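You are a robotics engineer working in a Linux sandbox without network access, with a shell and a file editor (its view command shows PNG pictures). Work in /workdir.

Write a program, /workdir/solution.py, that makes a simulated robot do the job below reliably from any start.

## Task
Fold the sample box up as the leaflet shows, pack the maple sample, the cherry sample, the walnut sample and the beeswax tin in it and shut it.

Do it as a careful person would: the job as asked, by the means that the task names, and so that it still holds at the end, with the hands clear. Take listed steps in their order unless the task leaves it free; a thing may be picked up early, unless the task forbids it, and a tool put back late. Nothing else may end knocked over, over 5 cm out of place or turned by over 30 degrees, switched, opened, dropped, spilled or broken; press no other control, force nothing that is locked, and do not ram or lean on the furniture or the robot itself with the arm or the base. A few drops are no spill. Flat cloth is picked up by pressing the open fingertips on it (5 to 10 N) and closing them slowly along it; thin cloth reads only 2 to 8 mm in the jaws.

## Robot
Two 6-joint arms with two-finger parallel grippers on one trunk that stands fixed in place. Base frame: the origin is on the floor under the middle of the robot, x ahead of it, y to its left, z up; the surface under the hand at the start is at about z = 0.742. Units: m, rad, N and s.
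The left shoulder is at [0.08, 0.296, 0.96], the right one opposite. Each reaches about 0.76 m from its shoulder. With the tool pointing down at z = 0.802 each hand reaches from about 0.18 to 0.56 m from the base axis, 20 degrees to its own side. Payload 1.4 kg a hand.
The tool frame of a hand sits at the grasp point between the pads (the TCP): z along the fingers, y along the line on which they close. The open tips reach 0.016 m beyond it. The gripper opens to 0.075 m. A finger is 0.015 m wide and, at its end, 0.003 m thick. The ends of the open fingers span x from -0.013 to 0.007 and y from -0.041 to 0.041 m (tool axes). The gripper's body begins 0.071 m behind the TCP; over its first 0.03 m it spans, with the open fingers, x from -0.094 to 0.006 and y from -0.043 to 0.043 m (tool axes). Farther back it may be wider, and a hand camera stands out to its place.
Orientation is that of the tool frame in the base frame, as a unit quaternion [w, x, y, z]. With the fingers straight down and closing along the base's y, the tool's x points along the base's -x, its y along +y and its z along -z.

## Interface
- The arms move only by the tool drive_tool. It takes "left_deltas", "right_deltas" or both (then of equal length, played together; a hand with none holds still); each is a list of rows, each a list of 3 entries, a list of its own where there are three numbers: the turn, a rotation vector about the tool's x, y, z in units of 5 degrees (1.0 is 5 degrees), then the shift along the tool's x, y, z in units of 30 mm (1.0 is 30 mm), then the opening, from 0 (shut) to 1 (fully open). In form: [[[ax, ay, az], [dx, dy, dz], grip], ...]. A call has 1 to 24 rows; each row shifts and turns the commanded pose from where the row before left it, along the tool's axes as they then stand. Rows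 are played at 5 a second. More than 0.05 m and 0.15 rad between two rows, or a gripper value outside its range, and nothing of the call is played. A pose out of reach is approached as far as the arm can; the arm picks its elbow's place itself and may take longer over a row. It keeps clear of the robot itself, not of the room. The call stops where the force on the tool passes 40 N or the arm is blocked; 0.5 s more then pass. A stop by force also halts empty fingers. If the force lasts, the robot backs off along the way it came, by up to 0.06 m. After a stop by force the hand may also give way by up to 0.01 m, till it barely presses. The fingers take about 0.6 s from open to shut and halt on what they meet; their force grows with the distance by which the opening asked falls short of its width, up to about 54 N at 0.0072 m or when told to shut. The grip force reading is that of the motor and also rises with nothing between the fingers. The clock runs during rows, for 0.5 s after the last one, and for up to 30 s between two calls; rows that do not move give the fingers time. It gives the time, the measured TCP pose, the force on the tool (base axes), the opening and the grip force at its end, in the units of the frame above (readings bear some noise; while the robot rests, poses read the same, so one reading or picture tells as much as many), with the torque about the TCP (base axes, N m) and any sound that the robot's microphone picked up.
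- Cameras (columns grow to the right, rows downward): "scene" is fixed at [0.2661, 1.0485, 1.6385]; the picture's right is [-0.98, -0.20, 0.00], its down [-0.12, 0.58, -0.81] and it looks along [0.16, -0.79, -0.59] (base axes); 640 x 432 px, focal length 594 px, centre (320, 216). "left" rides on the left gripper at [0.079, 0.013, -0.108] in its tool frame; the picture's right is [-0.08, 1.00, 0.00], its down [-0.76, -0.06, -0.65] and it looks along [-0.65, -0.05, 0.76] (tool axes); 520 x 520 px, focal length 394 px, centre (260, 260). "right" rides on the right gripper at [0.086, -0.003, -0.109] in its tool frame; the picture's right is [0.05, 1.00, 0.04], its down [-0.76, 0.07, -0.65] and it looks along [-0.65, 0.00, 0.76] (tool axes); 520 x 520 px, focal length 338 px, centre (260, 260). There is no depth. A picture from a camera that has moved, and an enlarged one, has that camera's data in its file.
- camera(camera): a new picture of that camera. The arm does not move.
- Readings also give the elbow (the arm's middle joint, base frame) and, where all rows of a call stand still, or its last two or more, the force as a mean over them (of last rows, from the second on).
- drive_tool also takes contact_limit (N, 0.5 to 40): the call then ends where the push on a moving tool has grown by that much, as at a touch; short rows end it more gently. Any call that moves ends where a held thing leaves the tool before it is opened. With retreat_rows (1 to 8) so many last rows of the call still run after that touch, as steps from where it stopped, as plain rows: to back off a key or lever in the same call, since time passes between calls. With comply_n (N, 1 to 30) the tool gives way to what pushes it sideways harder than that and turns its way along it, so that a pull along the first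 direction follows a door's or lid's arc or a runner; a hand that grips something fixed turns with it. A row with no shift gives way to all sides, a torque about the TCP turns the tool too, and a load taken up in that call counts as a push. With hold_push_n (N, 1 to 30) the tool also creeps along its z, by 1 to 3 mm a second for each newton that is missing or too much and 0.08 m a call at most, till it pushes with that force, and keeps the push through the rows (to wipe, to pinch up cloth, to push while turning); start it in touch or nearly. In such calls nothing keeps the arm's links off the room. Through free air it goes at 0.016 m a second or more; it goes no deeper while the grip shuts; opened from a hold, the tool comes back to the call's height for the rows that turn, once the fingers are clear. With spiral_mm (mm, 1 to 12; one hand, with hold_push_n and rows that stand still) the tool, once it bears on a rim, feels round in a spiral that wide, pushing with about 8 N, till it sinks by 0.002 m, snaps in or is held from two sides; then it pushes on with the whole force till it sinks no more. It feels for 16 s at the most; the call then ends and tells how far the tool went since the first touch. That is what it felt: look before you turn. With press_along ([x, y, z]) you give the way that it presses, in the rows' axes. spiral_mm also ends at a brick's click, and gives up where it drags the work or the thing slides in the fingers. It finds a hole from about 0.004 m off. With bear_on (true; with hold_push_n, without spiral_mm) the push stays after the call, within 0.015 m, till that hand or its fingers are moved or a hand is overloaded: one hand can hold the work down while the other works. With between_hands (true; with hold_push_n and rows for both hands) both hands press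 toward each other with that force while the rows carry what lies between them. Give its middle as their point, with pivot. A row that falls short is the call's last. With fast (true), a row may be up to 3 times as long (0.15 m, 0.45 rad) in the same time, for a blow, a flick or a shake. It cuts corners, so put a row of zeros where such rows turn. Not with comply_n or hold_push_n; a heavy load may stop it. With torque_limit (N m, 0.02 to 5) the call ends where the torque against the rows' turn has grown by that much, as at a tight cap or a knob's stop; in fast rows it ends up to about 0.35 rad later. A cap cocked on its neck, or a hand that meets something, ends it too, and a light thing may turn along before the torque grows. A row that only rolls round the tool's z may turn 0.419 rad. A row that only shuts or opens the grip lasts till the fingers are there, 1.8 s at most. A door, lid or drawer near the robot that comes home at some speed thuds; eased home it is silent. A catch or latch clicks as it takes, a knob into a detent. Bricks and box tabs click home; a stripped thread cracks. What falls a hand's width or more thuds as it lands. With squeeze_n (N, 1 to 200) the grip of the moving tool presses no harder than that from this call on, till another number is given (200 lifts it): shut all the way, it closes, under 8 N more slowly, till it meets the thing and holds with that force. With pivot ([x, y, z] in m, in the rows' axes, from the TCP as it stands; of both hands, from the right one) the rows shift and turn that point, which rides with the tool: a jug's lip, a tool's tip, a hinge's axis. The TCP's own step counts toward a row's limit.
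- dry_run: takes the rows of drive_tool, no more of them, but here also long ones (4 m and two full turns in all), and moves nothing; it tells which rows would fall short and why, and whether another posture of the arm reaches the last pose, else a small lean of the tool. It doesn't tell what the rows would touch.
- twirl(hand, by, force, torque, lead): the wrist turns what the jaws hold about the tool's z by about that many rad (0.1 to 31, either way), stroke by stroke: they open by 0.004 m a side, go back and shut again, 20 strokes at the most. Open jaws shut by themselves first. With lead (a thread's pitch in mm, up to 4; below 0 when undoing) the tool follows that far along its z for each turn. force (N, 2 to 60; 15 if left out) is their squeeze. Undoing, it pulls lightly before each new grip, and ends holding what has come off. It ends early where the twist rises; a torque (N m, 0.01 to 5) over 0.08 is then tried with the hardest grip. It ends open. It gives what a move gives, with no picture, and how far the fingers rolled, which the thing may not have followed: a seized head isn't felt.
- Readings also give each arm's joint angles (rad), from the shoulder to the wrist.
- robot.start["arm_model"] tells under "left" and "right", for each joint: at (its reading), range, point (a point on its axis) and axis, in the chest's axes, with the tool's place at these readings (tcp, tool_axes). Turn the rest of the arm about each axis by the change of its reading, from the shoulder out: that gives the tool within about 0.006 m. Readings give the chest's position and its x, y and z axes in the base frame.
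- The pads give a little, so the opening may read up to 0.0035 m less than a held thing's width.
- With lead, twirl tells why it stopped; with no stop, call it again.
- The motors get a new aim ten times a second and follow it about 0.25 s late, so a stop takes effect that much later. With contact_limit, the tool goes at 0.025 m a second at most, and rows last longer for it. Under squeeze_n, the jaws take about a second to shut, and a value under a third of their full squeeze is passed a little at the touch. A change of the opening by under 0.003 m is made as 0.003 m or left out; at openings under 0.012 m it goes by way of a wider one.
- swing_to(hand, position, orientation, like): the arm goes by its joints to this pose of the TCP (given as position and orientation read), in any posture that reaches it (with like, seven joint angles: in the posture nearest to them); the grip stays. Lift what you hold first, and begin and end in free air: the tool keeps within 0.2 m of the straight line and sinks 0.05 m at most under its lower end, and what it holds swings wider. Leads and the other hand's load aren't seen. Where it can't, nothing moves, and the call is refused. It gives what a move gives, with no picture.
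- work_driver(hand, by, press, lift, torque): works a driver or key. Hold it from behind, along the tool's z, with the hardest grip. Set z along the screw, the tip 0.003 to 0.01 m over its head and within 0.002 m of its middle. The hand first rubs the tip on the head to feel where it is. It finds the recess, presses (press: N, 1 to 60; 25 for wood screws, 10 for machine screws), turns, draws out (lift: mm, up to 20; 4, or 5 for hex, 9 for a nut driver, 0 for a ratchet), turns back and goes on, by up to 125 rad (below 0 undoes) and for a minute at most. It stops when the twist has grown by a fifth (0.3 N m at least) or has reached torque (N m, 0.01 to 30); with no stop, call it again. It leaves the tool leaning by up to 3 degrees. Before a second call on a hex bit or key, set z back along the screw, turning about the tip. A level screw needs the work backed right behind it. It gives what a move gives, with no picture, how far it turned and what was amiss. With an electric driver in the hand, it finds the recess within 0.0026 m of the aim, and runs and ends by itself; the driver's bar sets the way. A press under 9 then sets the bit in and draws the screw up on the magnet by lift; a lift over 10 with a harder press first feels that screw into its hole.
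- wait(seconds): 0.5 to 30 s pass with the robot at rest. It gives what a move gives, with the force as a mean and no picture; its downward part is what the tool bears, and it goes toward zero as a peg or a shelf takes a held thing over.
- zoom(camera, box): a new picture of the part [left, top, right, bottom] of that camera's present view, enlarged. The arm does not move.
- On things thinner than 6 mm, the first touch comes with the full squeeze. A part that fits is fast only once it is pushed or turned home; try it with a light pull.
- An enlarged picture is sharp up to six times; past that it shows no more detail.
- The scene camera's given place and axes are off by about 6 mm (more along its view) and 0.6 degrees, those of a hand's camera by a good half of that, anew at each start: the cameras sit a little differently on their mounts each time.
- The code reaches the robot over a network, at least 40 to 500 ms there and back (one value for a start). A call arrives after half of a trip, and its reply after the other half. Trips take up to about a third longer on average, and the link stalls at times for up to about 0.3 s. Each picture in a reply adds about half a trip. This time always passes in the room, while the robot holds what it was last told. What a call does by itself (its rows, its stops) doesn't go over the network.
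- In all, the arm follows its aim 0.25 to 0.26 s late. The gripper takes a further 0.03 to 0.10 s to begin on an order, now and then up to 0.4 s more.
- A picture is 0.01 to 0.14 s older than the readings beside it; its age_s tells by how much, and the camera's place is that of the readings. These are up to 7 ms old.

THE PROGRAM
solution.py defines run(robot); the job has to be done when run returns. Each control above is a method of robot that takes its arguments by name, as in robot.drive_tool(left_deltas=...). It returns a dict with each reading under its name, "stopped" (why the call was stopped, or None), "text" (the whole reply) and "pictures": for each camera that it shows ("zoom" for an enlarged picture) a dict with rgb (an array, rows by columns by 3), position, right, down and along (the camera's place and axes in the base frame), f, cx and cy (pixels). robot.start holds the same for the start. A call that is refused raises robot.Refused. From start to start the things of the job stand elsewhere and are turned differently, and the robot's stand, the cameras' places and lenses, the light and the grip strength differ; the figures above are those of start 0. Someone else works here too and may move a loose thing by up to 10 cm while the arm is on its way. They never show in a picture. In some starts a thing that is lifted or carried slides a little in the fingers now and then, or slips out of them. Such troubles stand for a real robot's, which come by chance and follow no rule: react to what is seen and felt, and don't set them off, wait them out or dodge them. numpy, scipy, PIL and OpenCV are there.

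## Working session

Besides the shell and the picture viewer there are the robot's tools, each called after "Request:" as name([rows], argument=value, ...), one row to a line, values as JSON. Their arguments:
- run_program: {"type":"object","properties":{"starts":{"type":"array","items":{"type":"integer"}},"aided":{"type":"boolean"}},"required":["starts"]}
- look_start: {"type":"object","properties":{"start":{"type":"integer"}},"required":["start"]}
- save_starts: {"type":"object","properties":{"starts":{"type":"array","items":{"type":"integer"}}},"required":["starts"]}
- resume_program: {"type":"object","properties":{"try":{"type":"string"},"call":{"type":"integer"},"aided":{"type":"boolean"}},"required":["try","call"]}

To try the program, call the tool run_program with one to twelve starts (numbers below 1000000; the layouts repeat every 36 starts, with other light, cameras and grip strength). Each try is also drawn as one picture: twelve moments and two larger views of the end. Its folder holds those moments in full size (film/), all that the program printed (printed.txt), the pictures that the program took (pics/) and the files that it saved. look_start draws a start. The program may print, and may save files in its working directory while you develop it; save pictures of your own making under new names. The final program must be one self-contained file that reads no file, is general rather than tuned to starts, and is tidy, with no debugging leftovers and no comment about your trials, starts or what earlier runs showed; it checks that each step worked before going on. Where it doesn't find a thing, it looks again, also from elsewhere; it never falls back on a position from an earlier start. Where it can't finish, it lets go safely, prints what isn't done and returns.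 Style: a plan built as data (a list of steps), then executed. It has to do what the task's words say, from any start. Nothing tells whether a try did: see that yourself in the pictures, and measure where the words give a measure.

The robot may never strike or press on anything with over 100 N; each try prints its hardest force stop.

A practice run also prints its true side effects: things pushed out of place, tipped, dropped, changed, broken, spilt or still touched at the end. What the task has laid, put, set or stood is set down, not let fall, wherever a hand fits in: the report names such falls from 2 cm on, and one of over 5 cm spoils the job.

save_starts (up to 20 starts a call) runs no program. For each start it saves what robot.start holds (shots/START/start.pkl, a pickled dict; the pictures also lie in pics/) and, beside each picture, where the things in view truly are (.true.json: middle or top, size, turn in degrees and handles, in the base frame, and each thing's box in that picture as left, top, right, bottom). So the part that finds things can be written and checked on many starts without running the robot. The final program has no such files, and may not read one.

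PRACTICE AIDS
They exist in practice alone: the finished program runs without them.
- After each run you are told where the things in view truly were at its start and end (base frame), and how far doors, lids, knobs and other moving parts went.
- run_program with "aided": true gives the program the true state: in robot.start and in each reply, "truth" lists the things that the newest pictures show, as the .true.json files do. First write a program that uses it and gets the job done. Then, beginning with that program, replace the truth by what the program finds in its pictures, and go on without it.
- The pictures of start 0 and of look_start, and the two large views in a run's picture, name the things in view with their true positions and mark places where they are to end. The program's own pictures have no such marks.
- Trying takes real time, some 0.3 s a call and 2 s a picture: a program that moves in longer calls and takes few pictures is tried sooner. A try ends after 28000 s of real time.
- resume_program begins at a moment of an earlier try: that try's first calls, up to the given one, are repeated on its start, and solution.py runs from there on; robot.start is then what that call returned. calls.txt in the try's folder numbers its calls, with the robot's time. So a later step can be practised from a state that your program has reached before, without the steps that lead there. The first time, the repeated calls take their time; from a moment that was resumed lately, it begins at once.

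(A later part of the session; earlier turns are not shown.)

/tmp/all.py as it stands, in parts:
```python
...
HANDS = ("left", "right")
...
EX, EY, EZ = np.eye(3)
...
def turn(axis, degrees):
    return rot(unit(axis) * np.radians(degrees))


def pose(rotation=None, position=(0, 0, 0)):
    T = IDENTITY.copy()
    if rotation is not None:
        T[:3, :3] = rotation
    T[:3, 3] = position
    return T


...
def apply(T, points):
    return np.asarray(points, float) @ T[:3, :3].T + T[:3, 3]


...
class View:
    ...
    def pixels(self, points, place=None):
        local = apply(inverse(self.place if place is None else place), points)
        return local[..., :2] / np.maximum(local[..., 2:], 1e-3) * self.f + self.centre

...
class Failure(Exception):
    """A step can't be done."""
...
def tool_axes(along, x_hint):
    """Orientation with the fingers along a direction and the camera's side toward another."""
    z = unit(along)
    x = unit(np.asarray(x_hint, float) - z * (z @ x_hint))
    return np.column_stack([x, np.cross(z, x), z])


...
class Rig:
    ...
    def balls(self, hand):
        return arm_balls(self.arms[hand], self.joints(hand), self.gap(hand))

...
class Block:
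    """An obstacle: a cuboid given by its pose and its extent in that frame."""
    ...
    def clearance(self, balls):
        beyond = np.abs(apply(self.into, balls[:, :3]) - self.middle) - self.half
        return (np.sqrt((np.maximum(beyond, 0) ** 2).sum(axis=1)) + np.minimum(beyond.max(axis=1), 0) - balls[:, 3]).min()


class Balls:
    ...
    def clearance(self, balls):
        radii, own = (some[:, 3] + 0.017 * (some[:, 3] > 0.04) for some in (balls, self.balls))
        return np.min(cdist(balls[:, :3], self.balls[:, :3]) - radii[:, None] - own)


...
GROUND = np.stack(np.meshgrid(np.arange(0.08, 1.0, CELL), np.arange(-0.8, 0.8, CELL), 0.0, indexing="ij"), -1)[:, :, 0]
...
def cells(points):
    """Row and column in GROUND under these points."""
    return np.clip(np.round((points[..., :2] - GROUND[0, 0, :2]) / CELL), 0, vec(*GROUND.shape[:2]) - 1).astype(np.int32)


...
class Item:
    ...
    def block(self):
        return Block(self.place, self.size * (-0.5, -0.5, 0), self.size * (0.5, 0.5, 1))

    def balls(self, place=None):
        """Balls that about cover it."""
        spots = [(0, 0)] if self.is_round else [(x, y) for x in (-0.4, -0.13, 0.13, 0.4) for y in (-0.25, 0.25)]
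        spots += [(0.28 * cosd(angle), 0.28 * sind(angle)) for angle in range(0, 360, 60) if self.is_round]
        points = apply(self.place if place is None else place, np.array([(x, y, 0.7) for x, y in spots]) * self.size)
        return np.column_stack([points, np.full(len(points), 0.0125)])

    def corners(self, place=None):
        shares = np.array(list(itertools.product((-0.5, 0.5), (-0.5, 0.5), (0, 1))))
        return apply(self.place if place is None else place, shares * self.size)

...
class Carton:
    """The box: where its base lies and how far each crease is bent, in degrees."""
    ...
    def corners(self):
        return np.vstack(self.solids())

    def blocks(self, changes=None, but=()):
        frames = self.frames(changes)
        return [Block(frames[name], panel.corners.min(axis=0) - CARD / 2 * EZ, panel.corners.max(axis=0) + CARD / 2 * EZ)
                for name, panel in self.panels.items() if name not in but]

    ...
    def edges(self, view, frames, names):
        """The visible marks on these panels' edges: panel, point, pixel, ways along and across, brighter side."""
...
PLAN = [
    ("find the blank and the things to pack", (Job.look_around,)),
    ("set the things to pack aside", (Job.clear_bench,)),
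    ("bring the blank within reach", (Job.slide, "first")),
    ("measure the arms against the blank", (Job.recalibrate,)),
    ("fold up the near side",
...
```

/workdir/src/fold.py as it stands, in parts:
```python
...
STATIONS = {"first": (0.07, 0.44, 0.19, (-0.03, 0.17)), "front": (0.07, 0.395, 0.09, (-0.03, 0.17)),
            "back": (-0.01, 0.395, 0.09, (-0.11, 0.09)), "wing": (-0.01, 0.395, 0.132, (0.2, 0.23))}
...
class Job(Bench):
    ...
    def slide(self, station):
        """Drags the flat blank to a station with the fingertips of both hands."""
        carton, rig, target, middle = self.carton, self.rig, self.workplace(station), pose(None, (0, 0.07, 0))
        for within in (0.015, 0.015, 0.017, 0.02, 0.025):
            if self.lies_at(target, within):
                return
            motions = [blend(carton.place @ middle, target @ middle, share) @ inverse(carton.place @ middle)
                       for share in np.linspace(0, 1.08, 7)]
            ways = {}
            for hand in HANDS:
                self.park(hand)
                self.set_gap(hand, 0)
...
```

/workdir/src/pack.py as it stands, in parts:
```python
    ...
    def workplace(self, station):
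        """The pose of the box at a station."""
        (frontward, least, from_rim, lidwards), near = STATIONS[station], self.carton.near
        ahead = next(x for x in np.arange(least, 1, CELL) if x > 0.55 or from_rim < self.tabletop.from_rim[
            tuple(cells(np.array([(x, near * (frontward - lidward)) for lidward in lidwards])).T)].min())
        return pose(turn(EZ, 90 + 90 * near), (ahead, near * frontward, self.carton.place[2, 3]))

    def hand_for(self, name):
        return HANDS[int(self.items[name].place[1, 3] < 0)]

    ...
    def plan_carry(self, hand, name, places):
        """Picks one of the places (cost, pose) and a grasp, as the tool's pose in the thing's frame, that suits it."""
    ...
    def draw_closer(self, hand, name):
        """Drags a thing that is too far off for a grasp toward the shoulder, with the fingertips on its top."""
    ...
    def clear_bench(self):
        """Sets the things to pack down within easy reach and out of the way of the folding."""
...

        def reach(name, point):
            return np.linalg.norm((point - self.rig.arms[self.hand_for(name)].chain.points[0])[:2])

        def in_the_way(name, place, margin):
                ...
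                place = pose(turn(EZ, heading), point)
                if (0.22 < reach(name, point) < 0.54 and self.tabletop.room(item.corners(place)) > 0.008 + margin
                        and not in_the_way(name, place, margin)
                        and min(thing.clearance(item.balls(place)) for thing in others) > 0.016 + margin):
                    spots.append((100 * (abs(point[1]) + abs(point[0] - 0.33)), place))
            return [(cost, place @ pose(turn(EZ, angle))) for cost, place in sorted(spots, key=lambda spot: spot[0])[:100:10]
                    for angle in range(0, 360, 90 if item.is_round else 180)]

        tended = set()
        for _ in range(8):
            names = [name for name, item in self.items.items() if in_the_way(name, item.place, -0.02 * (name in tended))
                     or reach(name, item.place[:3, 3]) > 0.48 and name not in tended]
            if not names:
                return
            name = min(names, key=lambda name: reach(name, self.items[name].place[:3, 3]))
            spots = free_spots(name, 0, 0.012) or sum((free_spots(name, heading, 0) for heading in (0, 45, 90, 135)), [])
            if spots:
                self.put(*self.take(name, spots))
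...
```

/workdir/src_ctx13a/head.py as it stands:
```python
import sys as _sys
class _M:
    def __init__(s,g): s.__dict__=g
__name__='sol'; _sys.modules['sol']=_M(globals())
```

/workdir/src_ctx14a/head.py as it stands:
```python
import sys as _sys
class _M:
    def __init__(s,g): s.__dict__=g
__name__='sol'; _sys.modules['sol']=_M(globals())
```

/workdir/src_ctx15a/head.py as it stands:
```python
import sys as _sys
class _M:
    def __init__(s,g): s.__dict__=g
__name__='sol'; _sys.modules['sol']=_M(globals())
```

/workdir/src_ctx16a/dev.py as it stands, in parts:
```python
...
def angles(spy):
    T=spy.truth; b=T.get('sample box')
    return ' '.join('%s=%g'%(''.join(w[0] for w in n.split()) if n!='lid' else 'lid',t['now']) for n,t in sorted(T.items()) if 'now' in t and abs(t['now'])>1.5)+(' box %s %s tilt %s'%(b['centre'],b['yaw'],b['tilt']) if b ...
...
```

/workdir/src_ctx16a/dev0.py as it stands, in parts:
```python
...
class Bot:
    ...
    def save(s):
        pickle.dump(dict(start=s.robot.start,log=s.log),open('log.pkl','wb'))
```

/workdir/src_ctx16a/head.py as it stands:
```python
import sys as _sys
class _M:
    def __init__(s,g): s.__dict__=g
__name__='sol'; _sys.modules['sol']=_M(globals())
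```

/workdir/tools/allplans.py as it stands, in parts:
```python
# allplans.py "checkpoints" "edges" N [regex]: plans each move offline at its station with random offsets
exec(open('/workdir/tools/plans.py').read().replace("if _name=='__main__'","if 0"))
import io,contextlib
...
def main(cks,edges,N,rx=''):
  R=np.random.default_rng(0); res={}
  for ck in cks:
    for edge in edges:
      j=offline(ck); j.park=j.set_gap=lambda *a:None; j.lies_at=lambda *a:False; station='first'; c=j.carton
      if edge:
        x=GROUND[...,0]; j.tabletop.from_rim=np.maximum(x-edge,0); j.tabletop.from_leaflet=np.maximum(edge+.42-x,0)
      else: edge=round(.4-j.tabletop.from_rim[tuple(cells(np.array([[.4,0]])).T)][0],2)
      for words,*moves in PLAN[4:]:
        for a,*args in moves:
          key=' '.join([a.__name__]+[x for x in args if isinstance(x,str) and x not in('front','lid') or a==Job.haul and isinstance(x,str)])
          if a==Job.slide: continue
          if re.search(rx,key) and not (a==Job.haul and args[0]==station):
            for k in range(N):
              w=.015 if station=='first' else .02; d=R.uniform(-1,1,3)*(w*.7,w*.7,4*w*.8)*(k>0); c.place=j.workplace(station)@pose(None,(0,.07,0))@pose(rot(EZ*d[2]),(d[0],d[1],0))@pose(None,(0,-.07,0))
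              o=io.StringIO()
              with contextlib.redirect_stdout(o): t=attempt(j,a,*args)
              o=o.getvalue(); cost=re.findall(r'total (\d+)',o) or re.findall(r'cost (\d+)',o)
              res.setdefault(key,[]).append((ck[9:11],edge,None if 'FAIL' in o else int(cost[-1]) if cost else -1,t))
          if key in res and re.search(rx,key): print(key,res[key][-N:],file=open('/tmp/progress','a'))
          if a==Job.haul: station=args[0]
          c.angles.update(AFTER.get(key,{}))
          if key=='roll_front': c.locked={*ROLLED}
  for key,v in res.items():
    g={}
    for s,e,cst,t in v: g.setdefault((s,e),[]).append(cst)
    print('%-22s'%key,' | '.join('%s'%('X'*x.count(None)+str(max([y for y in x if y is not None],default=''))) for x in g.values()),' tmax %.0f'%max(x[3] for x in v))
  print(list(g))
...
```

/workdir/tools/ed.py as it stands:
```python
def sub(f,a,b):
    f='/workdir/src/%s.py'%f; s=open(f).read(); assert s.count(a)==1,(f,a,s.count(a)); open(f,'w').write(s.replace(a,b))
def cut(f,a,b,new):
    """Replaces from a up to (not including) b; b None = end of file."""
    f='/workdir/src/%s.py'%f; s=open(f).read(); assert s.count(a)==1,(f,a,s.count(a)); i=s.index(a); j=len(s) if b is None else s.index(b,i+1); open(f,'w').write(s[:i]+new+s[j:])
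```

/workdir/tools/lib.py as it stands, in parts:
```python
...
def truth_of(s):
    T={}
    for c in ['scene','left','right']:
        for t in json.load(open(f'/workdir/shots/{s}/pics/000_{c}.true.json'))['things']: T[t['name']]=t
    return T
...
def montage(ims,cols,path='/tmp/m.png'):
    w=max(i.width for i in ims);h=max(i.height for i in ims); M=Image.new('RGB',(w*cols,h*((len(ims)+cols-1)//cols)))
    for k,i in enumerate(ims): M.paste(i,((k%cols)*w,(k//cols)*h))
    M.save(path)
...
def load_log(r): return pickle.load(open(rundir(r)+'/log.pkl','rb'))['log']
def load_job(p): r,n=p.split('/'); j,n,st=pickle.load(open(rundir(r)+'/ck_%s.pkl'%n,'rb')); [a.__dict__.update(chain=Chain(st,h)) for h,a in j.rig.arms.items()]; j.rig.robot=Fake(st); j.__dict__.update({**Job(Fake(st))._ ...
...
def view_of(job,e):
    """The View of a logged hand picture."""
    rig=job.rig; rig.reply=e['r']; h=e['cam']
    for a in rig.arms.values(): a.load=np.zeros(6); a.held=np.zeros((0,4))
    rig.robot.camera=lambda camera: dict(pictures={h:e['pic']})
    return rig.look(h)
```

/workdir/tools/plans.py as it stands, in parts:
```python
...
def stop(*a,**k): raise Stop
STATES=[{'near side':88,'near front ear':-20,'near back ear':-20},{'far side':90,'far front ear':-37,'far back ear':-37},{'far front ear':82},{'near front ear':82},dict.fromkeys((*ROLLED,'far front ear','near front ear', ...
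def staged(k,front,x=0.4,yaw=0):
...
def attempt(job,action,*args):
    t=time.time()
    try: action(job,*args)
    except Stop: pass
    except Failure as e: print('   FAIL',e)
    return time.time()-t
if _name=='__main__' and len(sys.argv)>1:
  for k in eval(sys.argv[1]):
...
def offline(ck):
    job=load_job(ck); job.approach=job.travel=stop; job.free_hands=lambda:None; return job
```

```bash
cd /workdir && cat src/space.py; (timeout 200 python3 tools/allplans.py "['125_start57/m3.0','125_start65/m3.0']" "[0]" 2 "'nip'" 2>&1 | tail -8)
```

```text
# ---------------------------------------------------------------- free space

def hand_balls(gap, camera):
    """Balls (x, y, z, radius in the tool frame) that cover a hand and its camera."""
    half = gap / 2
    finger = [(-0.001, 0.0015, 0.012, 0.005), (-0.004, 0.002, 0.002, 0.009), (-0.008, 0.004, -0.014, 0.014),
              (-0.019, 0.004, -0.017, 0.012), (-0.008, 0.008, -0.034, 0.015), (-0.034, 0.008, -0.038, 0.016),
              (-0.008, 0.013, -0.062, 0.019), (-0.033, 0.013, -0.060, 0.018), (-0.058, 0.013, -0.063, 0.018),
              (-0.082, 0.013, -0.070, 0.018)]
    balls = [(x, side * (half + y), z, r) for x, y, z, r in finger for side in (1, -1)]
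    balls += [(x, y, -0.085, 0.026) for x in (-0.013, -0.044, -0.075) for y in (-0.026, 0.026)]
    balls += [(-0.044, 0, -0.115, 0.036), (-0.044, 0, -0.15, 0.036), (-0.044, 0, -0.185, 0.04), (-0.085, 0, -0.11, 0.02)]
    rod = vec(-0.02, 0, -0.125)
    balls += [(*(rod + (camera - rod) * share), 0.011) for share in (0.2, 0.4, 0.6, 0.8)]
    return np.array(balls + [(*(camera + vec(0.008, 0, -0.01)), 0.021)])


def arm_balls(arm, q, gap):
    """Balls (base frame) that cover an arm from the shoulder to the fingertips."""
    T, points, axes = arm.frames(q)
    hand = np.vstack([hand_balls(gap, arm.mount[:3, 3]), arm.held])
    hand[:, :3] = apply(T, hand[:, :3])
    forearm = points[2] + rot(-axes[2] * 1.33) @ unit(points[3] - points[2]) * 0.06
    links = [(*(a + (b - a) * share), radius) for a, b, count, radius in
             ((points[1], points[2], 6, 0.046), (forearm, points[3], 7, 0.041), (points[3], points[4], 3, 0.042))
             for share in np.linspace(0, 1, count)]
    return np.vstack([hand, links[1:]])


class Block:
    """An obstacle: a cuboid given by its pose and its extent in that frame."""

    def __init__(self, place, low, high):
        self.into = inverse(place)
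        self.middle, self.half = (vec(*high) + low) / 2, (vec(*high) - low) / 2

    def clearance(self, balls):
        beyond = np.abs(apply(self.into, balls[:, :3]) - self.middle) - self.half
        return (np.sqrt((np.maximum(beyond, 0) ** 2).sum(axis=1)) + np.minimum(beyond.max(axis=1), 0) - balls[:, 3]).min()


class Balls:
    """An arm as an obstacle for the other one. The robot wants more room round the links, the thickest balls, than round the hands."""

    def __init__(self, balls):
        self.balls = balls

    def clearance(self, balls):
        radii, own = (some[:, 3] + 0.017 * (some[:, 3] > 0.04) for some in (balls, self.balls))
        return np.min(cdist(balls[:, :3], self.balls[:, :3]) - radii[:, None] - own)


def floor(level):
    """The obstacle that fills everything ahead of the robot up to a level."""
    return Block(np.eye(4), (0.1, -2, 0), (2, 2, level))


TRUNK = [Block(np.eye(4), (-0.2, -0.41, 0.798), (0.16, 0.41, 0.86)),
         Block(np.eye(4), (-0.12, -0.06, 0.0), (0.03, 0.06, 1.6))]


def find_way(arm, goal, gap, obstacles, wish=0.025):
    """Motor angles to pass through from the arm's aim to a goal, clear of the obstacles; None if there's no way."""
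    def room(q):
        balls = arm_balls(arm, q, gap)
        return min(obstacle.clearance(balls) for obstacle in obstacles)

    start = arm.aim
    ends = [(q, min(wish, room(q) - 0.002)) for q in (start, goal)]

    def free(q):
        return room(q) > min([wish] + [least + 0.04 * np.abs(q - end).max() for end, least in ends])

    def straight(a, b):
        shares = np.linspace(0, 1, 2 + int(np.abs(b - a) @ vec(1, 1, 1, 0.6, 0.5, 0.35) / 0.05))[1:]
        return all(free(a + (b - a) * share) for share in random.permutation(shares))

    random = np.random.default_rng(0)
    if straight(start, goal):
        return [goal]
    trees = [[(start, None)], [(goal, None)]]
    for attempt in range(1500):
        tree, other = trees[attempt % 2], trees[1 - attempt % 2]
        spread = min(1.0, 0.2 + attempt / 150) * vec(0.5, 0.6, 0.6, 0.7, 0.6, 0.7)
        aim = start + (goal - start) * random.uniform() + random.normal(size=6) * spread - vec(0, 0.2, 0, 0, 0, 0)
        near = min(tree, key=lambda node: np.abs(node[0] - aim).sum())
        q = near[0] + (aim - near[0]) * random.choice([0.25, 0.5, 1.0])
        q = np.clip(q, arm.chain.low + SAFE_FROM_LOW, arm.chain.high - SAFE_FROM_HIGH)
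        if not straight(near[0], q):
            continue
        tree.append((q, near))
        for link in (other[0], min(other, key=lambda node: np.abs(node[0] - q).sum())):
            if straight(q, link[0]):
                halves = []
                for node in (tree[-1], link)[::1 - 2 * (attempt % 2)]:
                    halves.append([])
                    while node:
                        halves[-1].append(node[0])
                        node = node[1]
                stops, way = halves[0][::-1] + halves[1], []
                while len(stops) > 1:
                    stops = stops[next(k for k in range(len(stops) - 1, 0, -1) if k == 1 or straight(stops[0], stops[k])):]
                    way.append(stops[0])
                return way
    return None


SAFE_FROM_LOW = vec(0.1, 0.3, 0.35, 0.1, 0.3, 0.05)
SAFE_FROM_HIGH = vec(0.1, 0.1, 0.3, 0.06, 0.3, 0.05)
nip far front ear      6 | 32  tmax 0
nip near front ear     17 | 8  tmax 0
nip far back ear       30 | 46  tmax 0
nip near back ear      27 | 30  tmax 0
[('57', np.float32(0.25)), ('65', np.float32(0.33))]
```

```bash
cd /workdir && cat > /tmp/t.py <<'E'
exec(open('/workdir/tools/lib.py').read())
j=load_job('125_start65/m3.0')
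print('near',j.carton.near,'place',j.carton.place[:3,3])
for s in STATIONS: print(s,j.workplace(s)[:3,3])
fr=j.tabletop.from_rim
for y in (-.3,-.2,-.1,0,.1,.2,.3):
    print(y,[round(float(fr[tuple(cells(np.array([[x,y]])).T)][0]),3) for x in (.3,.35,.4,.45,.5,.55)])
im=np.clip(fr*900,0,255).astype(np.uint8)
Image.fromarray(im[::-1,::-1]).resize((im.shape[1]*2,im.shape[0]*2)).save('/tmp/m.png')
print(pickle.load(open('tools/edges.pkl','rb')))
E
timeout 100 python3 /tmp/t.py
```

```text
near -1 place [ 0.54 -0.07  0.74]
first [ 0.54 -0.07  0.74]
front [ 0.44 -0.07  0.74]
back [0.44 0.01 0.74]
wing [0.44 0.01 0.74]
-0.3 [0.0, 0.0, 0.028, 0.075, 0.127, 0.179]
-0.2 [0.0, 0.0, 0.04, 0.088, 0.14, 0.192]
-0.1 [0.0, 0.004, 0.053, 0.101, 0.153, 0.205]
0 [0.0, 0.016, 0.066, 0.114, 0.166, 0.218]
0.1 [0.0, 0.028, 0.079, 0.127, 0.179, 0.231]
0.2 [0.0, 0.04, 0.092, 0.14, 0.192, 0.244]
0.3 [0.004, 0.052, 0.104, 0.152, 0.204, 0.256]
{0: (np.float64(0.0700000000000004), np.float64(0.3440000000000002)), 1: (np.float64(-0.04999999999999971), np.float64(0.2340000000000001)), 2: (np.float64(0.0700000000000004), np.float64(0.2400000000000001)), 3: (np.float64(-0.009999999999999676), np.float64(0.2520000000000001)), 4: (np.float64(-0.009999999999999676), np.float64(0.21400000000000008)), 5: (np.float64(0.0700000000000004), np.float64(0.21200000000000008)), 6: (np.float64(-0.12999999999999978), np.float64(0.21800000000000008)), 7: (np.float64(-0.09999999999999976), np.float64(0.29400000000000015)), 8: (np.float64(0.0700000000000004), np.float64(0.2420000000000001)), 9: (np.float64(-0.11999999999999977), np.float64(0.27600000000000013)), 10: (np.float64(0.03000000000000036), np.float64(0.19800000000000006)), 11: (np.float64(0.0800000000000004), np.float64(0.21000000000000008)), 12: (np.float64(3.3306690738754696e-16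), np.float64(0.28800000000000014)), 13: (np.float64(-0.07999999999999974), np.float64(0.2360000000000001)), 14: (np.float64(0.11000000000000043), np.float64(0.20400000000000007)), 15: (np.float64(-0.11999999999999977), np.float64(0.2420000000000001)), 16: (np.float64(0.0700000000000004), np.float64(0.2440000000000001)), 17: (np.float64(0.10000000000000042), np.float64(0.30800000000000016)), 18: (np.float64(0.04000000000000037), np.float64(0.2580000000000001)), 19: (np.float64(0.0700000000000004), np.float64(0.21200000000000008)), 20: (np.float64(-0.019999999999999685), np.float64(0.2500000000000001)), 21: (np.float64(-0.029999999999999694), np.float64(0.2520000000000001)), 22: (np.float64(0.10000000000000042), np.float64(0.2540000000000001)), 23: (np.float64(0.02000000000000035), np.float64(0.19800000000000006)), 24: (np.float64(-0.04999999999999971), np.float64(0.20200000000000007)), 25: (np.float64(0.05000000000000038), np.float64(0.28400000000000014)), 26: (np.float64(3.3306690738754696e-16), np.float64(0.18800000000000006)), 27: (np.float64(-0.10999999999999976), np.float64(0.2600000000000001)), 28: (np.float64(-0.019999999999999685), np.float64(0.2480000000000001)), 29: (np.float64(-0.16999999999999982), np.float64(0.29600000000000015)), 30: (np.float64(-0.06999999999999973), np.float64(0.2280000000000001)), 31: (np.float64(0.05000000000000038), np.float64(0.2400000000000001)), 32: (np.float64(-0.06999999999999973), np.float64(0.21000000000000008)), 33: (np.float64(-0.09999999999999976), np.float64(0.2620000000000001)), 34: (np.float64(3.3306690738754696e-16), np.float64(0.28000000000000014)), 35: (np.float64(-0.09999999999999976), np.float64(0.18000000000000005))}
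```

```bash
cd /workdir && cat > /tmp/t.py <<'E'
exec(open('/workdir/tools/plans.py').read().replace("if _name=='__main__'","if 0"))
import io,contextlib
for ck in ('125_start65/m3.0','125_start57/m3.0'):
  j=offline(ck); j.park=j.set_gap=lambda *a:None; c=j.carton
  print(ck, c.place[:3,3], np.degrees(np.arctan2(c.place[1,0],c.place[0,0])))
  for x in (.50,.51,.52,.53,.54,.55,.56):
   for y in (.07,.035,0.0):
    out=[]
    for a,*args in PLAN[4][2:]:
      c.place=j.workplace('first'); c.place[0,3]=x; c.place[1,3]=c.near*y; c.angles['near side']=0 if a==Job.prise else 22
      o=io.StringIO()
      with contextlib.redirect_stdout(o): t=attempt(j,a,*args)
      o=o.getvalue(); cost=re.findall(r'total (\d+)',o)
      out.append(cost[-1] if cost else 'X')
    print(x,y,out,end=' | ')
   print()
E
timeout 500 python3 /tmp/t.py
```

```text
125_start65/m3.0 [ 0.54 -0.07  0.74] 1.5624897129493165
0.5 0.07 ['62', '54'] | 0.5 0.035 ['64', '44'] | 0.5 0.0 ['69', '44'] | 
0.51 0.07 ['66', '54'] | 0.51 0.035 ['69', '49'] | 0.51 0.0 ['69', '44'] | 
0.52 0.07 ['70', '56'] | 0.52 0.035 ['72', '53'] | 0.52 0.0 ['76', '44'] | 
0.53 0.07 ['85', '56'] | 0.53 0.035 ['79', '53'] | 0.53 0.0 ['83', '49'] | 
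0.54 0.07 ['X', '60'] | 0.54 0.035 ['105', '55'] | 0.54 0.0 ['92', '54'] | 
0.55 0.07 ['X', '63'] | 0.55 0.035 ['X', '56'] | 0.55 0.0 ['X', '56'] | 
0.56 0.07 ['X', '65'] | 0.56 0.035 ['X', '58'] | 0.56 0.0 ['X', '56'] | 
125_start57/m3.0 [0.45 0.08 0.75] -177.96963777388476
0.5 0.07 ['62', '56'] | 0.5 0.035 ['52', '55'] | 0.5 0.0 ['52', '51'] | 
0.51 0.07 ['62', '56'] | 0.51 0.035 ['52', '55'] | 0.51 0.0 ['57', '53'] | 
0.52 0.07 ['64', '61'] | 0.52 0.035 ['58', '56'] | 0.52 0.0 ['64', '55'] | 
0.53 0.07 ['66', '63'] | 0.53 0.035 ['65', '56'] | 0.53 0.0 ['73', '56'] | 
0.54 0.07 ['75', '66'] | 0.54 0.035 ['77', '60'] | 0.54 0.0 ['81', '56'] | 
0.55 0.07 ['84', '72'] | 0.55 0.035 ['86', '63'] | 0.55 0.0 ['90', '57'] | 
0.56 0.07 ['X', '72'] | 0.56 0.035 ['113', '65'] | 0.56 0.0 ['104', '61'] | 
```

```bash
cd /workdir && ls shots | sort -n | tr '\n' ' '; cat > /tmp/t.py <<'E'
exec(open('/workdir/tools/lib.py').read())
import os
S=sorted(int(s) for s in os.listdir('shots'))
for s in S:
    if s>=36:
        a,b=truth_of(s),truth_of(s%36)
        print(s,[(n[:7],(np.array(a[n]['centre'])-b[n]['centre']).round(3).tolist(),round(a[n]['yaw']-b[n]['yaw'],1)) for n in a if n in b and ('leaf' in n or n=='sample box') and 'centre' in a[n]])
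print(truth_of(0).keys())
E
timeout 100 python3 /tmp/t.py; grep -n "class Tabletop" -A62 src/*.py | cut -d- -f3- | head -90
```

```text
0 1 2 3 4 5 6 7 8 9 10 11 12 13 14 15 16 17 18 19 20 21 22 23 24 25 26 27 28 29 30 31 32 33 34 35 38 48 3603 38 [('sample ', [0.0, 0.0, 0.0], 0.0)]
48 [('sample ', [0.0, 0.0, 0.0], 0.0)]
3603 [('sample ', [0.0, 0.0, 0.0], 0.0)]
dict_keys(['sample box', 'maple sample', 'sample box inside', 'cherry sample', 'walnut sample', 'sample box right lid wing', 'sample box right back ear', 'sample box right side', 'sample box lid', 'sample box back wall', 'sample box right front ear', 'sample box lid flap', 'sample box left lid wing', 'sample box left back ear', 'sample box wall top', 'sample box inner wall'])
src/items.py:32:class Tabletop:
    """A map of the table: how far each place is from its rim and from the leaflet, which is an obstacle."""

    def __init__(self, views, level, blank):
        bare, other = np.zeros((2, *GROUND.shape[:2]))
        for view in views:
            pixels = view.pixels(GROUND + level * EZ)
            shown, cold = view.shows(pixels), sample(view.warmth, pixels) < -0.075
            bare, other = bare + (shown & cold), other + (shown & ~cold)
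        card = cv2.dilate(cells_within(apply(blank, outline_samples()[0])), disc(0.02)) > 0
        table = largest_patch((bare > other) | card, 0.03) & ~card
        if not table.any():
            raise Failure("the table isn't seen")
        table = cells_within(GROUND[table])
        self.from_rim = cv2.distanceTransform(table, cv2.DIST_L2, 5) * CELL
        leaflet = largest_patch((table > 0) & ~card & (4 * bare < other), 0.05)
        self.from_leaflet = cv2.distanceTransform(np.uint8(~leaflet), cv2.DIST_L2, 5) * CELL - 0.01
        self.top = level + 0.3

    def room(self, points):
        """How far the bare table reaches round all of these points."""
        return np.min(np.minimum(self.from_rim[tuple(cells(points).T)], self.from_leaflet[tuple(cells(points).T)]))

    def clearance(self, balls):
        aside = self.from_leaflet[tuple(cells(balls).T)]
        return np.min(np.hypot(np.maximum(aside, 0), np.maximum(balls[:, 2] - self.top, 0)) - balls[:, 3])


class Item:
    """A thing to pack: a sample or the round tin, with the pose of the middle of its underside."""

    def __init__(self, is_round, place):
        self.is_round, self.place = is_round, place
        self.usual = vec(0.05, 0.05, 0.019) if is_round else vec(0.1, 0.04, 0.018)
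        self.size = self.usual
        self.quality, self.colour = 0.0, np.ones(3)

    def block(self):
        return Block(self.place, self.size * (-0.5, -0.5, 0), self.size * (0.5, 0.5, 1))

    def balls(self, place=None):
        """Balls that about cover it."""
        spots = [(0, 0)] if self.is_round else [(x, y) for x in (-0.4, -0.13, 0.13, 0.4) for y in (-0.25, 0.25)]
        spots += [(0.28 * cosd(angle), 0.28 * sind(angle)) for angle in range(0, 360, 60) if self.is_round]
        points = apply(self.place if place is None else place, np.array([(x, y, 0.7) for x, y in spots]) * self.size)
        return np.column_stack([points, np.full(len(points), 0.0125)])

    def corners(self, place=None):
        shares = np.array(list(itertools.product((-0.5, 0.5), (-0.5, 0.5), (0, 1))))
        return apply(self.place if place is None else place, shares * self.size)

    def distance(self, other):
        return np.linalg.norm(self.place[:2, 3] - other.place[:2, 3])

    def unlike(self, other):
        return min(self.distance(other), 0.05) / 0.25 + np.linalg.norm(np.log(self.colour / other.colour))

    def rim(self):
        """Marks round the top, as shares of its size, and the way outward at each."""
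        if self.is_round:
            out = np.array([(cosd(angle), sind(angle), 0) for angle in range(0, 360, 9)])
            return out / 2 + EZ, out
        marks = [(side * way / 2 + run * np.cross(EZ, way) + EZ, side * way) for way, count in ((EX, 8), (EY, 14))
```

```bash
cd /workdir && cat > /tmp/t.py <<'E'
exec(open('/workdir/tools/lib.py').read())
j=load_job('125_start65/m3.0'); L=load_log('125_start65')
P=[e for e in L if e['kind']=='pic' and e['cam'] in HANDS][:10]
ims=[]
for e in P[2:5]+P[7:10]:
    v=view_of(j,e); im=Image.fromarray(v.rgb.astype(np.uint8)); d=ImageDraw.Draw(im)
    for (sl,x0),col in (((-.17,.296),'red'),((-.13,.335),'lime')):
        ys=np.linspace(-.4,.4,41); pts=np.c_[x0+sl*ys,ys,np.full(41,j.table)]
        for p in v.pixels(pts): d.rectangle([p[0]-1,p[1]-1,p[0]+1,p[1]+1],fill=col)
    ims.append(im.resize((400,400)))
montage(ims,3)
E
timeout 100 python3 /tmp/t.py
```

```text
(no output)
```

View /tmp/m.png

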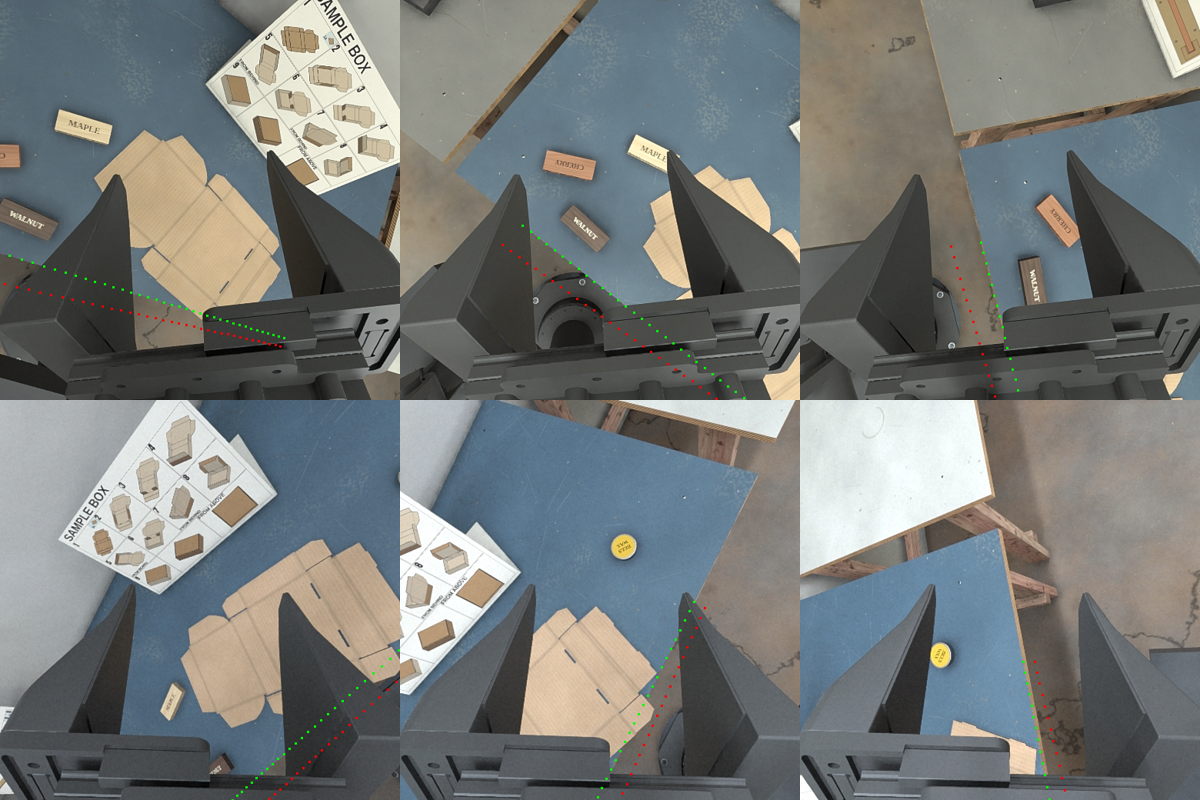

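```bash
cd /workdir && cp -r src src_ctx17a && cat > /tmp/e.py <<'E'
exec(open('/workdir/tools/ed.py').read())
sub('pack','''if x > 0.55 or from_rim''','''if x > 0.522 or from_rim''')
sub('pack','''(ahead, near * frontward, self.carton.place[2, 3]))''','''(ahead, near * (frontward - max(0, ahead - 0.49)), self.carton.place[2, 3]))''')
sub('fold','''for within in (0.015, 0.015, 0.017, 0.02, 0.025):''','''for within in (0.01 if self.setbacks else 0.015, 0.015, 0.017, 0.02, 0.025):''')
E
python3 /tmp/e.py; ./seg 125_56 1.0 2.0 200; cat > /tmp/t.py <<'E'
exec(open('/workdir/tools/lib.py').read())
import os
seen={}
for d in sorted(glob.glob('runs/1[12]*')):
    for ck in ('m0.0','m3.0'):
        if os.path.exists(d+'/ck_%s.pkl'%ck):
            s=int(d.split('start')[1])
            if s%36 in seen: continue
            try:
                j=load_job(d[5:]+'/'+ck); fr=j.tabletop.from_rim
                seen[s%36]=[round(.45-float(fr[tuple(cells(np.array([[.45,y]])).T)][0]),3) for y in (-.1,0,.1)]
            except Exception as e: print(d,e)
E=pickle.load(open('tools/edges.pkl','rb'))
for s in sorted(seen): print(s,seen[s],round(E[s][1],3))
E
timeout 200 python3 /tmp/t.py
```

```text
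MOVE 1.0 clear_bench call 59
 right cost 43 room 1.00 at (-128 350 4) lean 0 z (0 0) q (3 39 88 51 90 93) q3>88 
 seen beeswax tin [-1. -2.2] 0.36 50.0
 took beeswax tin gap 49.0 [-2.7 -0.8 2.5]
 put r aim [-16. 542.6 1.2] is [-15.5 544.1 0.7] F [ 1.6 -0.1 1.4] push [-0.1 -0.3 -0. ] g49.0
 staged beeswax tin [ 332. -432.]
 left cost 23 room 1.00 at (-123 -307 17) lean 20 z (-32 -12) q (-12 60 57 45 88 83) q3>57 
 dragged cherry sample [-55.4 23.1 0. ]
 left cost 18 room 1.00 at (43 -295 146) lean 20 z (-31 -14) q (-14 25 92 46 89 -6) q3>92 
 seen walnut sample [ 1.5 -0. ] 0.07 100.0
 seen cherry sample [12.6 -0.2] 0.15 101.0
 left cost 15 room 1.00 at (-77 -319 17) lean 20 z (-32 -13) q (-14 56 63 43 89 39) q3>63 
 dragged cherry sample [ -79.5 -115.3 0. ]
 left cost 18 room 1.00 at (85 -193 146) lean 20 z (-34 -6) q (-2 9 112 42 89 -6) q3>112 
 seen walnut sample [-11.8 -3. ] 0.14 100.0
 seen maple sample [0. 0.] 0.01 101.0
 seen walnut sample [-0.6 0.8] 0.05 100.0
 seen beeswax tin [-4.7 0.6] 0.17 50.0
 seen maple sample [ 0.1 -0.1] 0.01 101.0
 seen walnut sample [0. 0.] 0.04 100.0
 seen beeswax tin [ 3.5 -1. ] 0.15 50.0
 seen maple sample [-0.1 0.1] 0.01 101.0
 seen walnut sample [0.1 0. ] 0.04 100.0
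 seen beeswax tin [0.2 1. ] 0.17 50.0
Trouble at the step 'set the things to pack aside': the cherry sample isn't found.
 TROUBLE at call 132 clear_bench>take>draw_closer>find_item tilt 0
 left cost 22 room 1.00 at (157 48 185) lean 28 z (-42 -20) q (55 6 108 58 115 20) q3>108 
 [144] watch fit 638/708 moved [-14. -38.] -0.8 err [ 1. -1. 1.] tilt 0
MOVE 1.1 clear_bench call 144
 left cost 55 room 1.00 at (-26 -232 4) lean 0 z (0 0) q (3 48 73 62 90 -85) q3>73 
 seen cherry sample [8.3 5.1] 0.23 98.0
 took cherry sample gap 40.0 [-1.5 0.5 3. ]
 put l aim [ 187.3 -443.1 2.6] is [ 188.1 -442.7 1. ] F [-2. -2.3 1.2] push [-0.1 0.1 1. ] g40.0
 staged cherry sample [344. 536.]
 DONE (28 s) tilt 0
STEP 2 bring the blank within reach
MOVE 2.0 slide first call 154
2 [0.242, 0.246, 0.254] 0.24
3 [0.258, 0.258, 0.254] 0.252
4 [0.206, 0.203, 0.202] 0.214
5 [0.202, 0.21, 0.217] 0.212
7 [0.29, 0.281, 0.27] 0.294
8 [0.232, 0.24, 0.248] 0.242
9 [0.288, 0.276, 0.265] 0.276
10 [0.19, 0.194, 0.198] 0.198
17 [0.288, 0.298, 0.308] 0.308
19 [0.168, 0.179, 0.191] 0.212
20 [0.254, 0.25, 0.25] 0.25
21 [0.258, 0.254, 0.25] 0.252
22 [0.246, 0.258, 0.27] 0.254
29 [0.349, 0.336, 0.323] 0.296
```

```bash
cd /workdir; grep -n "0.522\|ahead - 0.49\|0.01 if self.setbacks" src/*.py; ls -d src_ctx17a; cat > /tmp/t.py <<'E'
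exec(open('/workdir/tools/plans.py').read().replace("if _name=='__main__'","if 0"))
j=load_job('125_start56/m0.0')
for n,i in j.items.items(): print(n,i.place[:2,3],np.degrees(np.arctan2(i.place[1,0],i.place[0,0])))
print(j.carton.place[:3,3],np.degrees(np.arctan2(j.carton.place[1,0],j.carton.place[0,0])))
im=Image.new('RGB',(700,500),'white'); d=ImageDraw.Draw(im)
px=lambda p:(350-p[1]*500,500-p[0]*550)
for n,p in j.carton.panels.items():
    d.polygon([px(q) for q in apply(j.carton.place,p.corners)],outline='brown')
for n,i in j.items.items():
    c=i.corners()[[0,2,6,4]]; d.polygon([px(q) for q in c],outline='blue'); d.text(px(i.place[:3,3]),n[:2],fill='black')
d.ellipse([*(np.array(px((.08,.296)))-4),*(np.array(px((.08,.296)))+4)],fill='red')
im.save('/tmp/m.png')
E
timeout 100 python3 /tmp/t.py
```

```text
src/fold.py:104:        for within in (0.01 if self.setbacks else 0.015, 0.015, 0.017, 0.02, 0.025):
src/pack.py:7:        ahead = next(x for x in np.arange(least, 1, CELL) if x > 0.522 or from_rim < self.tabletop.from_rim[
src/pack.py:9:        return pose(turn(EZ, 90 + 90 * near), (ahead, near * (frontward - max(0, ahead - 0.49)), self.carton.place[2, 3]))
src_ctx17a
maple sample [0.34 0.42] 38.85408440973835
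cherry sample [0.63 0.37] 93.15126787321952
walnut sample [0.5  0.42] 114.15394401469847
beeswax tin [ 0.48 -0.27] 0.0
[0.44 0.1  0.74] 167.01853507725
```

View /tmp/m.png

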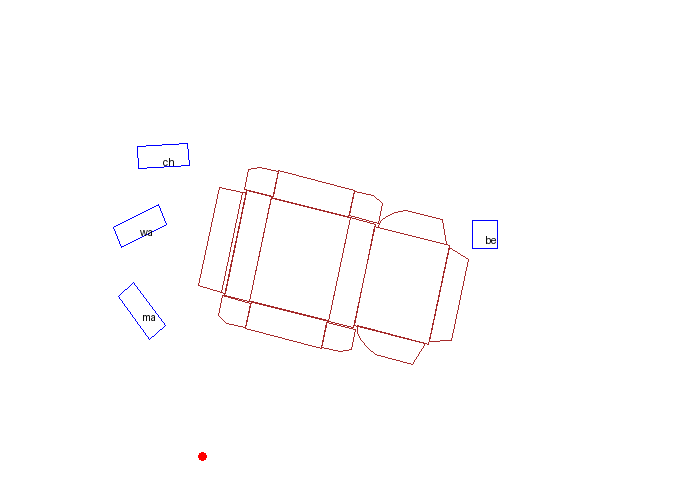

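```bash
cd /workdir; ls -t tools | head -40; grep -l "clear_bench" tools/*.py
```

```text
itemfit.py
show.py
calls.py
allplans.py
lib.py
tips.py
retrack.py
plans.py
wstat.py
trace.py
ed.py
stage.py
over.py
edges.pkl
dry.py
watch.py
edges.py
calfit.py
mont.py
tools/stage.py
```

```bash
cd /workdir; cat tools/stage.py
```

```text
exec(open('/workdir/tools/over.py').read().split('tiles=[]')[0])
tiles=[]
for d in sorted(glob.glob('/workdir/runs/072*')):
    f='/tmp/job_%s.pkl'%d[-2:]
    D=pickle.load(open(d+'/log.pkl','rb')); job=Job(Fake(D['start'])); _p=print; print=lambda *a,**k:0
    views=replay_views(job,D,11)
    job.survey=Survey(job.rig,job.find_blank(views)); job.sight(views); job.map_table(views); job.carton=Carton(job.survey.blanks[-1]); job.name_items(views)
    im=np.zeros(GROUND.shape,np.uint8); im[job.tabletop.from_rim>0]=(60,90,130); im[job.tabletop.from_leaflet<0]=255; im[cells_within(job.carton.corners())>0]=(120,90,50)
    im[cells_within(apply(job.workplace(FRONT_WORK),outline_samples()[0]))>0]=(200,150,80)
    for i in job.items.values(): im[cells_within(i.corners())>0]=(255,0,0)
    log=[]
    def take(name,places):
        for _ in range(4):
            h=job.hand_for(name)
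            try:
                ps,g,pl=job.plan_carry(h,name,places); log.append('%s lean %.0f q3 %.0f'%(name[:2],np.degrees(np.arcsin(g[2,0])),np.degrees(min(q[2] for q in ps)))); return h,g,pl
            except Failure:
                job.draw_closer(h,name); log.append('DRAG '+name[:2]); im[cells_within(job.items[name].corners())>0]=(255,0,255)
        raise Failure('x')
    def put(h,n,g,pl,sp): job.items[n].place=pl; im[cells_within(job.items[n].corners())>0]=(0,255,0)
    job.take=take; job.put=put; job.travel=job.set_gap=job.find_item=job.rig.move=lambda *a,**k:0; t0=time.time()
    try: job.clear_bench()
    except Failure as e: log.append('FAIL %s'%e)
    print=_p; print(d[-2:],'x %.3f'%job.workplace(0)[0,3],'%.0fs'%(time.time()-t0),log)
    tiles.append(Image.fromarray(im[::-1,::-1]))
montage(tiles,4)
```

```bash
cd /workdir && cat > tools/stage.py <<'E'
# stage.py: clear_bench offline on all layouts, from the true places
exec(open('/workdir/tools/plans.py').read().replace("if _name=='__main__'","if 0"))
import io,contextlib
E=pickle.load(open('/workdir/tools/edges.pkl','rb'))
for s in eval(sys.argv[1]):
    T=truth_of(s); job=load_job('125_start56/m0.0'); sl,x0=E[s]
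    if 'sample box' not in T: print(s,'no box'); continue
    b=T['sample box']; job.carton=Carton(pose(turn(EZ,b['yaw']),(*b['centre'][:2],job.carton.place[2,3])))
    for n in list(job.items):
        if n in T: job.items[n].place=pose(turn(EZ,T[n]['yaw']),(*T[n]['centre'][:2],job.table))
        else: del job.items[n]
    x,y=GROUND[...,0],GROUND[...,1]; top=max([i.place[1,3] for i in job.items.values()]+[.45])+.13
    job.tabletop.from_rim=np.maximum(np.minimum(x-x0-sl*y,np.minimum(top-y,y+1.3-top)),0); job.tabletop.from_leaflet=np.hypot(np.maximum(x0+.45-x,0),np.maximum(abs(y-top+.65)-.2,0))
    log=[]
    def take(name,places):
        for _ in range(5):
            h=job.hand_for(name)
            try:
                ps,g,pl=job.plan_carry(h,name,places); log.append(name[:2]); job.carried=name; return h,pl
            except Failure:
                p=job.items[name].place; job.draw_closer(h,name); B=job.items[name].balls()-(0,0,.008,0)
                log.append('DRAG %s %.0f it%.0f bl%.0f'%(name[:2],1000*np.linalg.norm((p-job.items[name].place)[:2,3]),1000*min([o.block().clearance(B) for n,o in job.items.items() if n!=name]+[1]),1000*min(k.clearance(B) for k in job.carton.blocks())))
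        raise Failure('x')
    def put(h,pl): job.items[job.carried].place=pl; job.carried=None
    job.take=take; job.put=put; job.approach=job.travel=job.set_gap=job.find_item=job.rig.move=lambda *a,**k:0; t0=time.time()
    with contextlib.redirect_stdout(io.StringIO()):
        try: job.clear_bench()
        except Failure as e: log.append('FAIL %s'%e)
    print(s,len(job.items),'%.0fs'%(time.time()-t0),*log,sep=' | ',flush=True)
E
timeout 550 python3 tools/stage.py "range(36)"
```

```text
0 | 3 | 4s | ch | ma | wa
1 | 4 | 7s | ch | be | wa
2 | 4 | 12s | be | ch | ma | DRAG wa 140 it126 bl103 | wa
3 | 4 | 12s | ma | ch | be | DRAG wa 140 it268 bl180 | wa
4 | 4 | 5s | ma | wa
5 | 4 | 7s | ch | wa | ma
6 | 4 | 10s | wa | ma | be | ch
7 | 4 | 5s | be | ch | wa
8 | 3 | 4s | ch | ma
9 | 4 | 9s | ma | be | ch | DRAG wa 140 it98 bl76 | wa
10 | 3 | 11s | ma | be | ch
11 | 4 | 3s | ma | wa
12 | 4 | 4s | be | DRAG ch 140 it110 bl38 | ch
13 | 4 | 5s | wa | ch | be
14 | 4 | 1s | ma
15 | 4 | 4s | wa | be
16 | 4 | 6s | be | wa | ch
17 | 4 | 2s | wa | ma | ch
18 | 4 | 5s | ch | be | ma | wa
19 | 4 | 4s | ch | ma | wa
20 | 4 | 5s | be | DRAG ch 60 it11 bl36 | ch
21 | 4 | 5s | ma | be
22 | 4 | 5s | ch | wa | DRAG ma 140 it142 bl15 | ma
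23 | 4 | 7s | wa | be | DRAG ma 100 it13 bl36 | ma
24 | 4 | 4s | be | ch
25 | 4 | 5s | be | wa | ch
26 | 4 | 2s | wa
27 | 4 | 6s | be | DRAG ma 60 it87 bl15 | ma | DRAG ch 140 it13 bl104 | ch
28 | 4 | 1s | wa
29 | 4 | 7s | wa | ch | ma | be
30 | 4 | 6s | be | ch
31 | 4 | 7s | ma | be | DRAG ch 100 it85 bl104 | ch
32 | 4 | 11s | ch | wa | ma | be
33 | 4 | 3s | be | wa
34 | 4 | 2s | ch | wa
35 | 4 | 4s | ch | be
```

```bash
cd /workdir && cat > /tmp/e.py <<'E'
exec(open('/workdir/tools/ed.py').read())
sub('pack','''        def reach(name, point):
            return np.linalg.norm((point - self.rig.arms[self.hand_for(name)].chain.points[0])[:2])
''','''        def homeward(name, point):
            return (self.rig.arms[self.hand_for(name)].chain.points[0] - point) * (1, 1, 0)

        def reach(name, point):
            return np.linalg.norm(homeward(name, point))
''')
sub('pack','''        tended = set()
''','''        lanes = [pose(tool_axes(EZ, homeward(name, item.place[:3, 3])), item.place[:3, 3])
                 for name, item in self.items.items() if reach(name, item.place[:3, 3]) > 0.54]
        needed += [Block(lane, (0, -0.04, -1), (0.13, 0.04, 1)) for lane in lanes]
        tended = set()
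''')
E
python3 /tmp/e.py; grep -n "def tool_axes" -A6 src/kin.py; timeout 550 python3 tools/stage.py "[0,2,3,5,6,9,10,12,18,19,20,22,23,27,29,31,32]"
```

```text
0 | 3 | 6s | ch | ma | wa
2 | 4 | 8s | be | ch | ma | DRAG wa 140 it126 bl103 | wa
3 | 4 | 8s | ma | ch | be | DRAG wa 140 it268 bl180 | wa
5 | 4 | 4s | ch | wa | ma
6 | 4 | 9s | wa | ma | be | ch
9 | 4 | 8s | ma | be | ch | DRAG wa 140 it98 bl76 | wa
10 | 3 | 11s | ma | be | ch
12 | 4 | 5s | be | DRAG ch 140 it110 bl38 | ch
18 | 4 | 9s | ch | be | ma | wa
19 | 4 | 6s | ch | ma | wa
20 | 4 | 8s | be | wa | DRAG ch 100 it25 bl35 | ch
22 | 4 | 6s | ch | wa | DRAG ma 140 it142 bl15 | ma
23 | 4 | 9s | wa | be | DRAG ma 100 it13 bl36 | ma
27 | 4 | 8s | be | DRAG ma 60 it87 bl15 | ma | DRAG ch 140 it65 bl16 | ch
29 | 4 | 10s | wa | ch | ma | be
31 | 4 | 9s | ma | be | DRAG ch 100 it85 bl104 | ch
32 | 4 | 17s | ch | wa | ma | be
```

```bash
cd /workdir
./mk full; python3 -c "import ast;ast.parse(open('solution.py').read())"
```

```text
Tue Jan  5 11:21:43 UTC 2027
```

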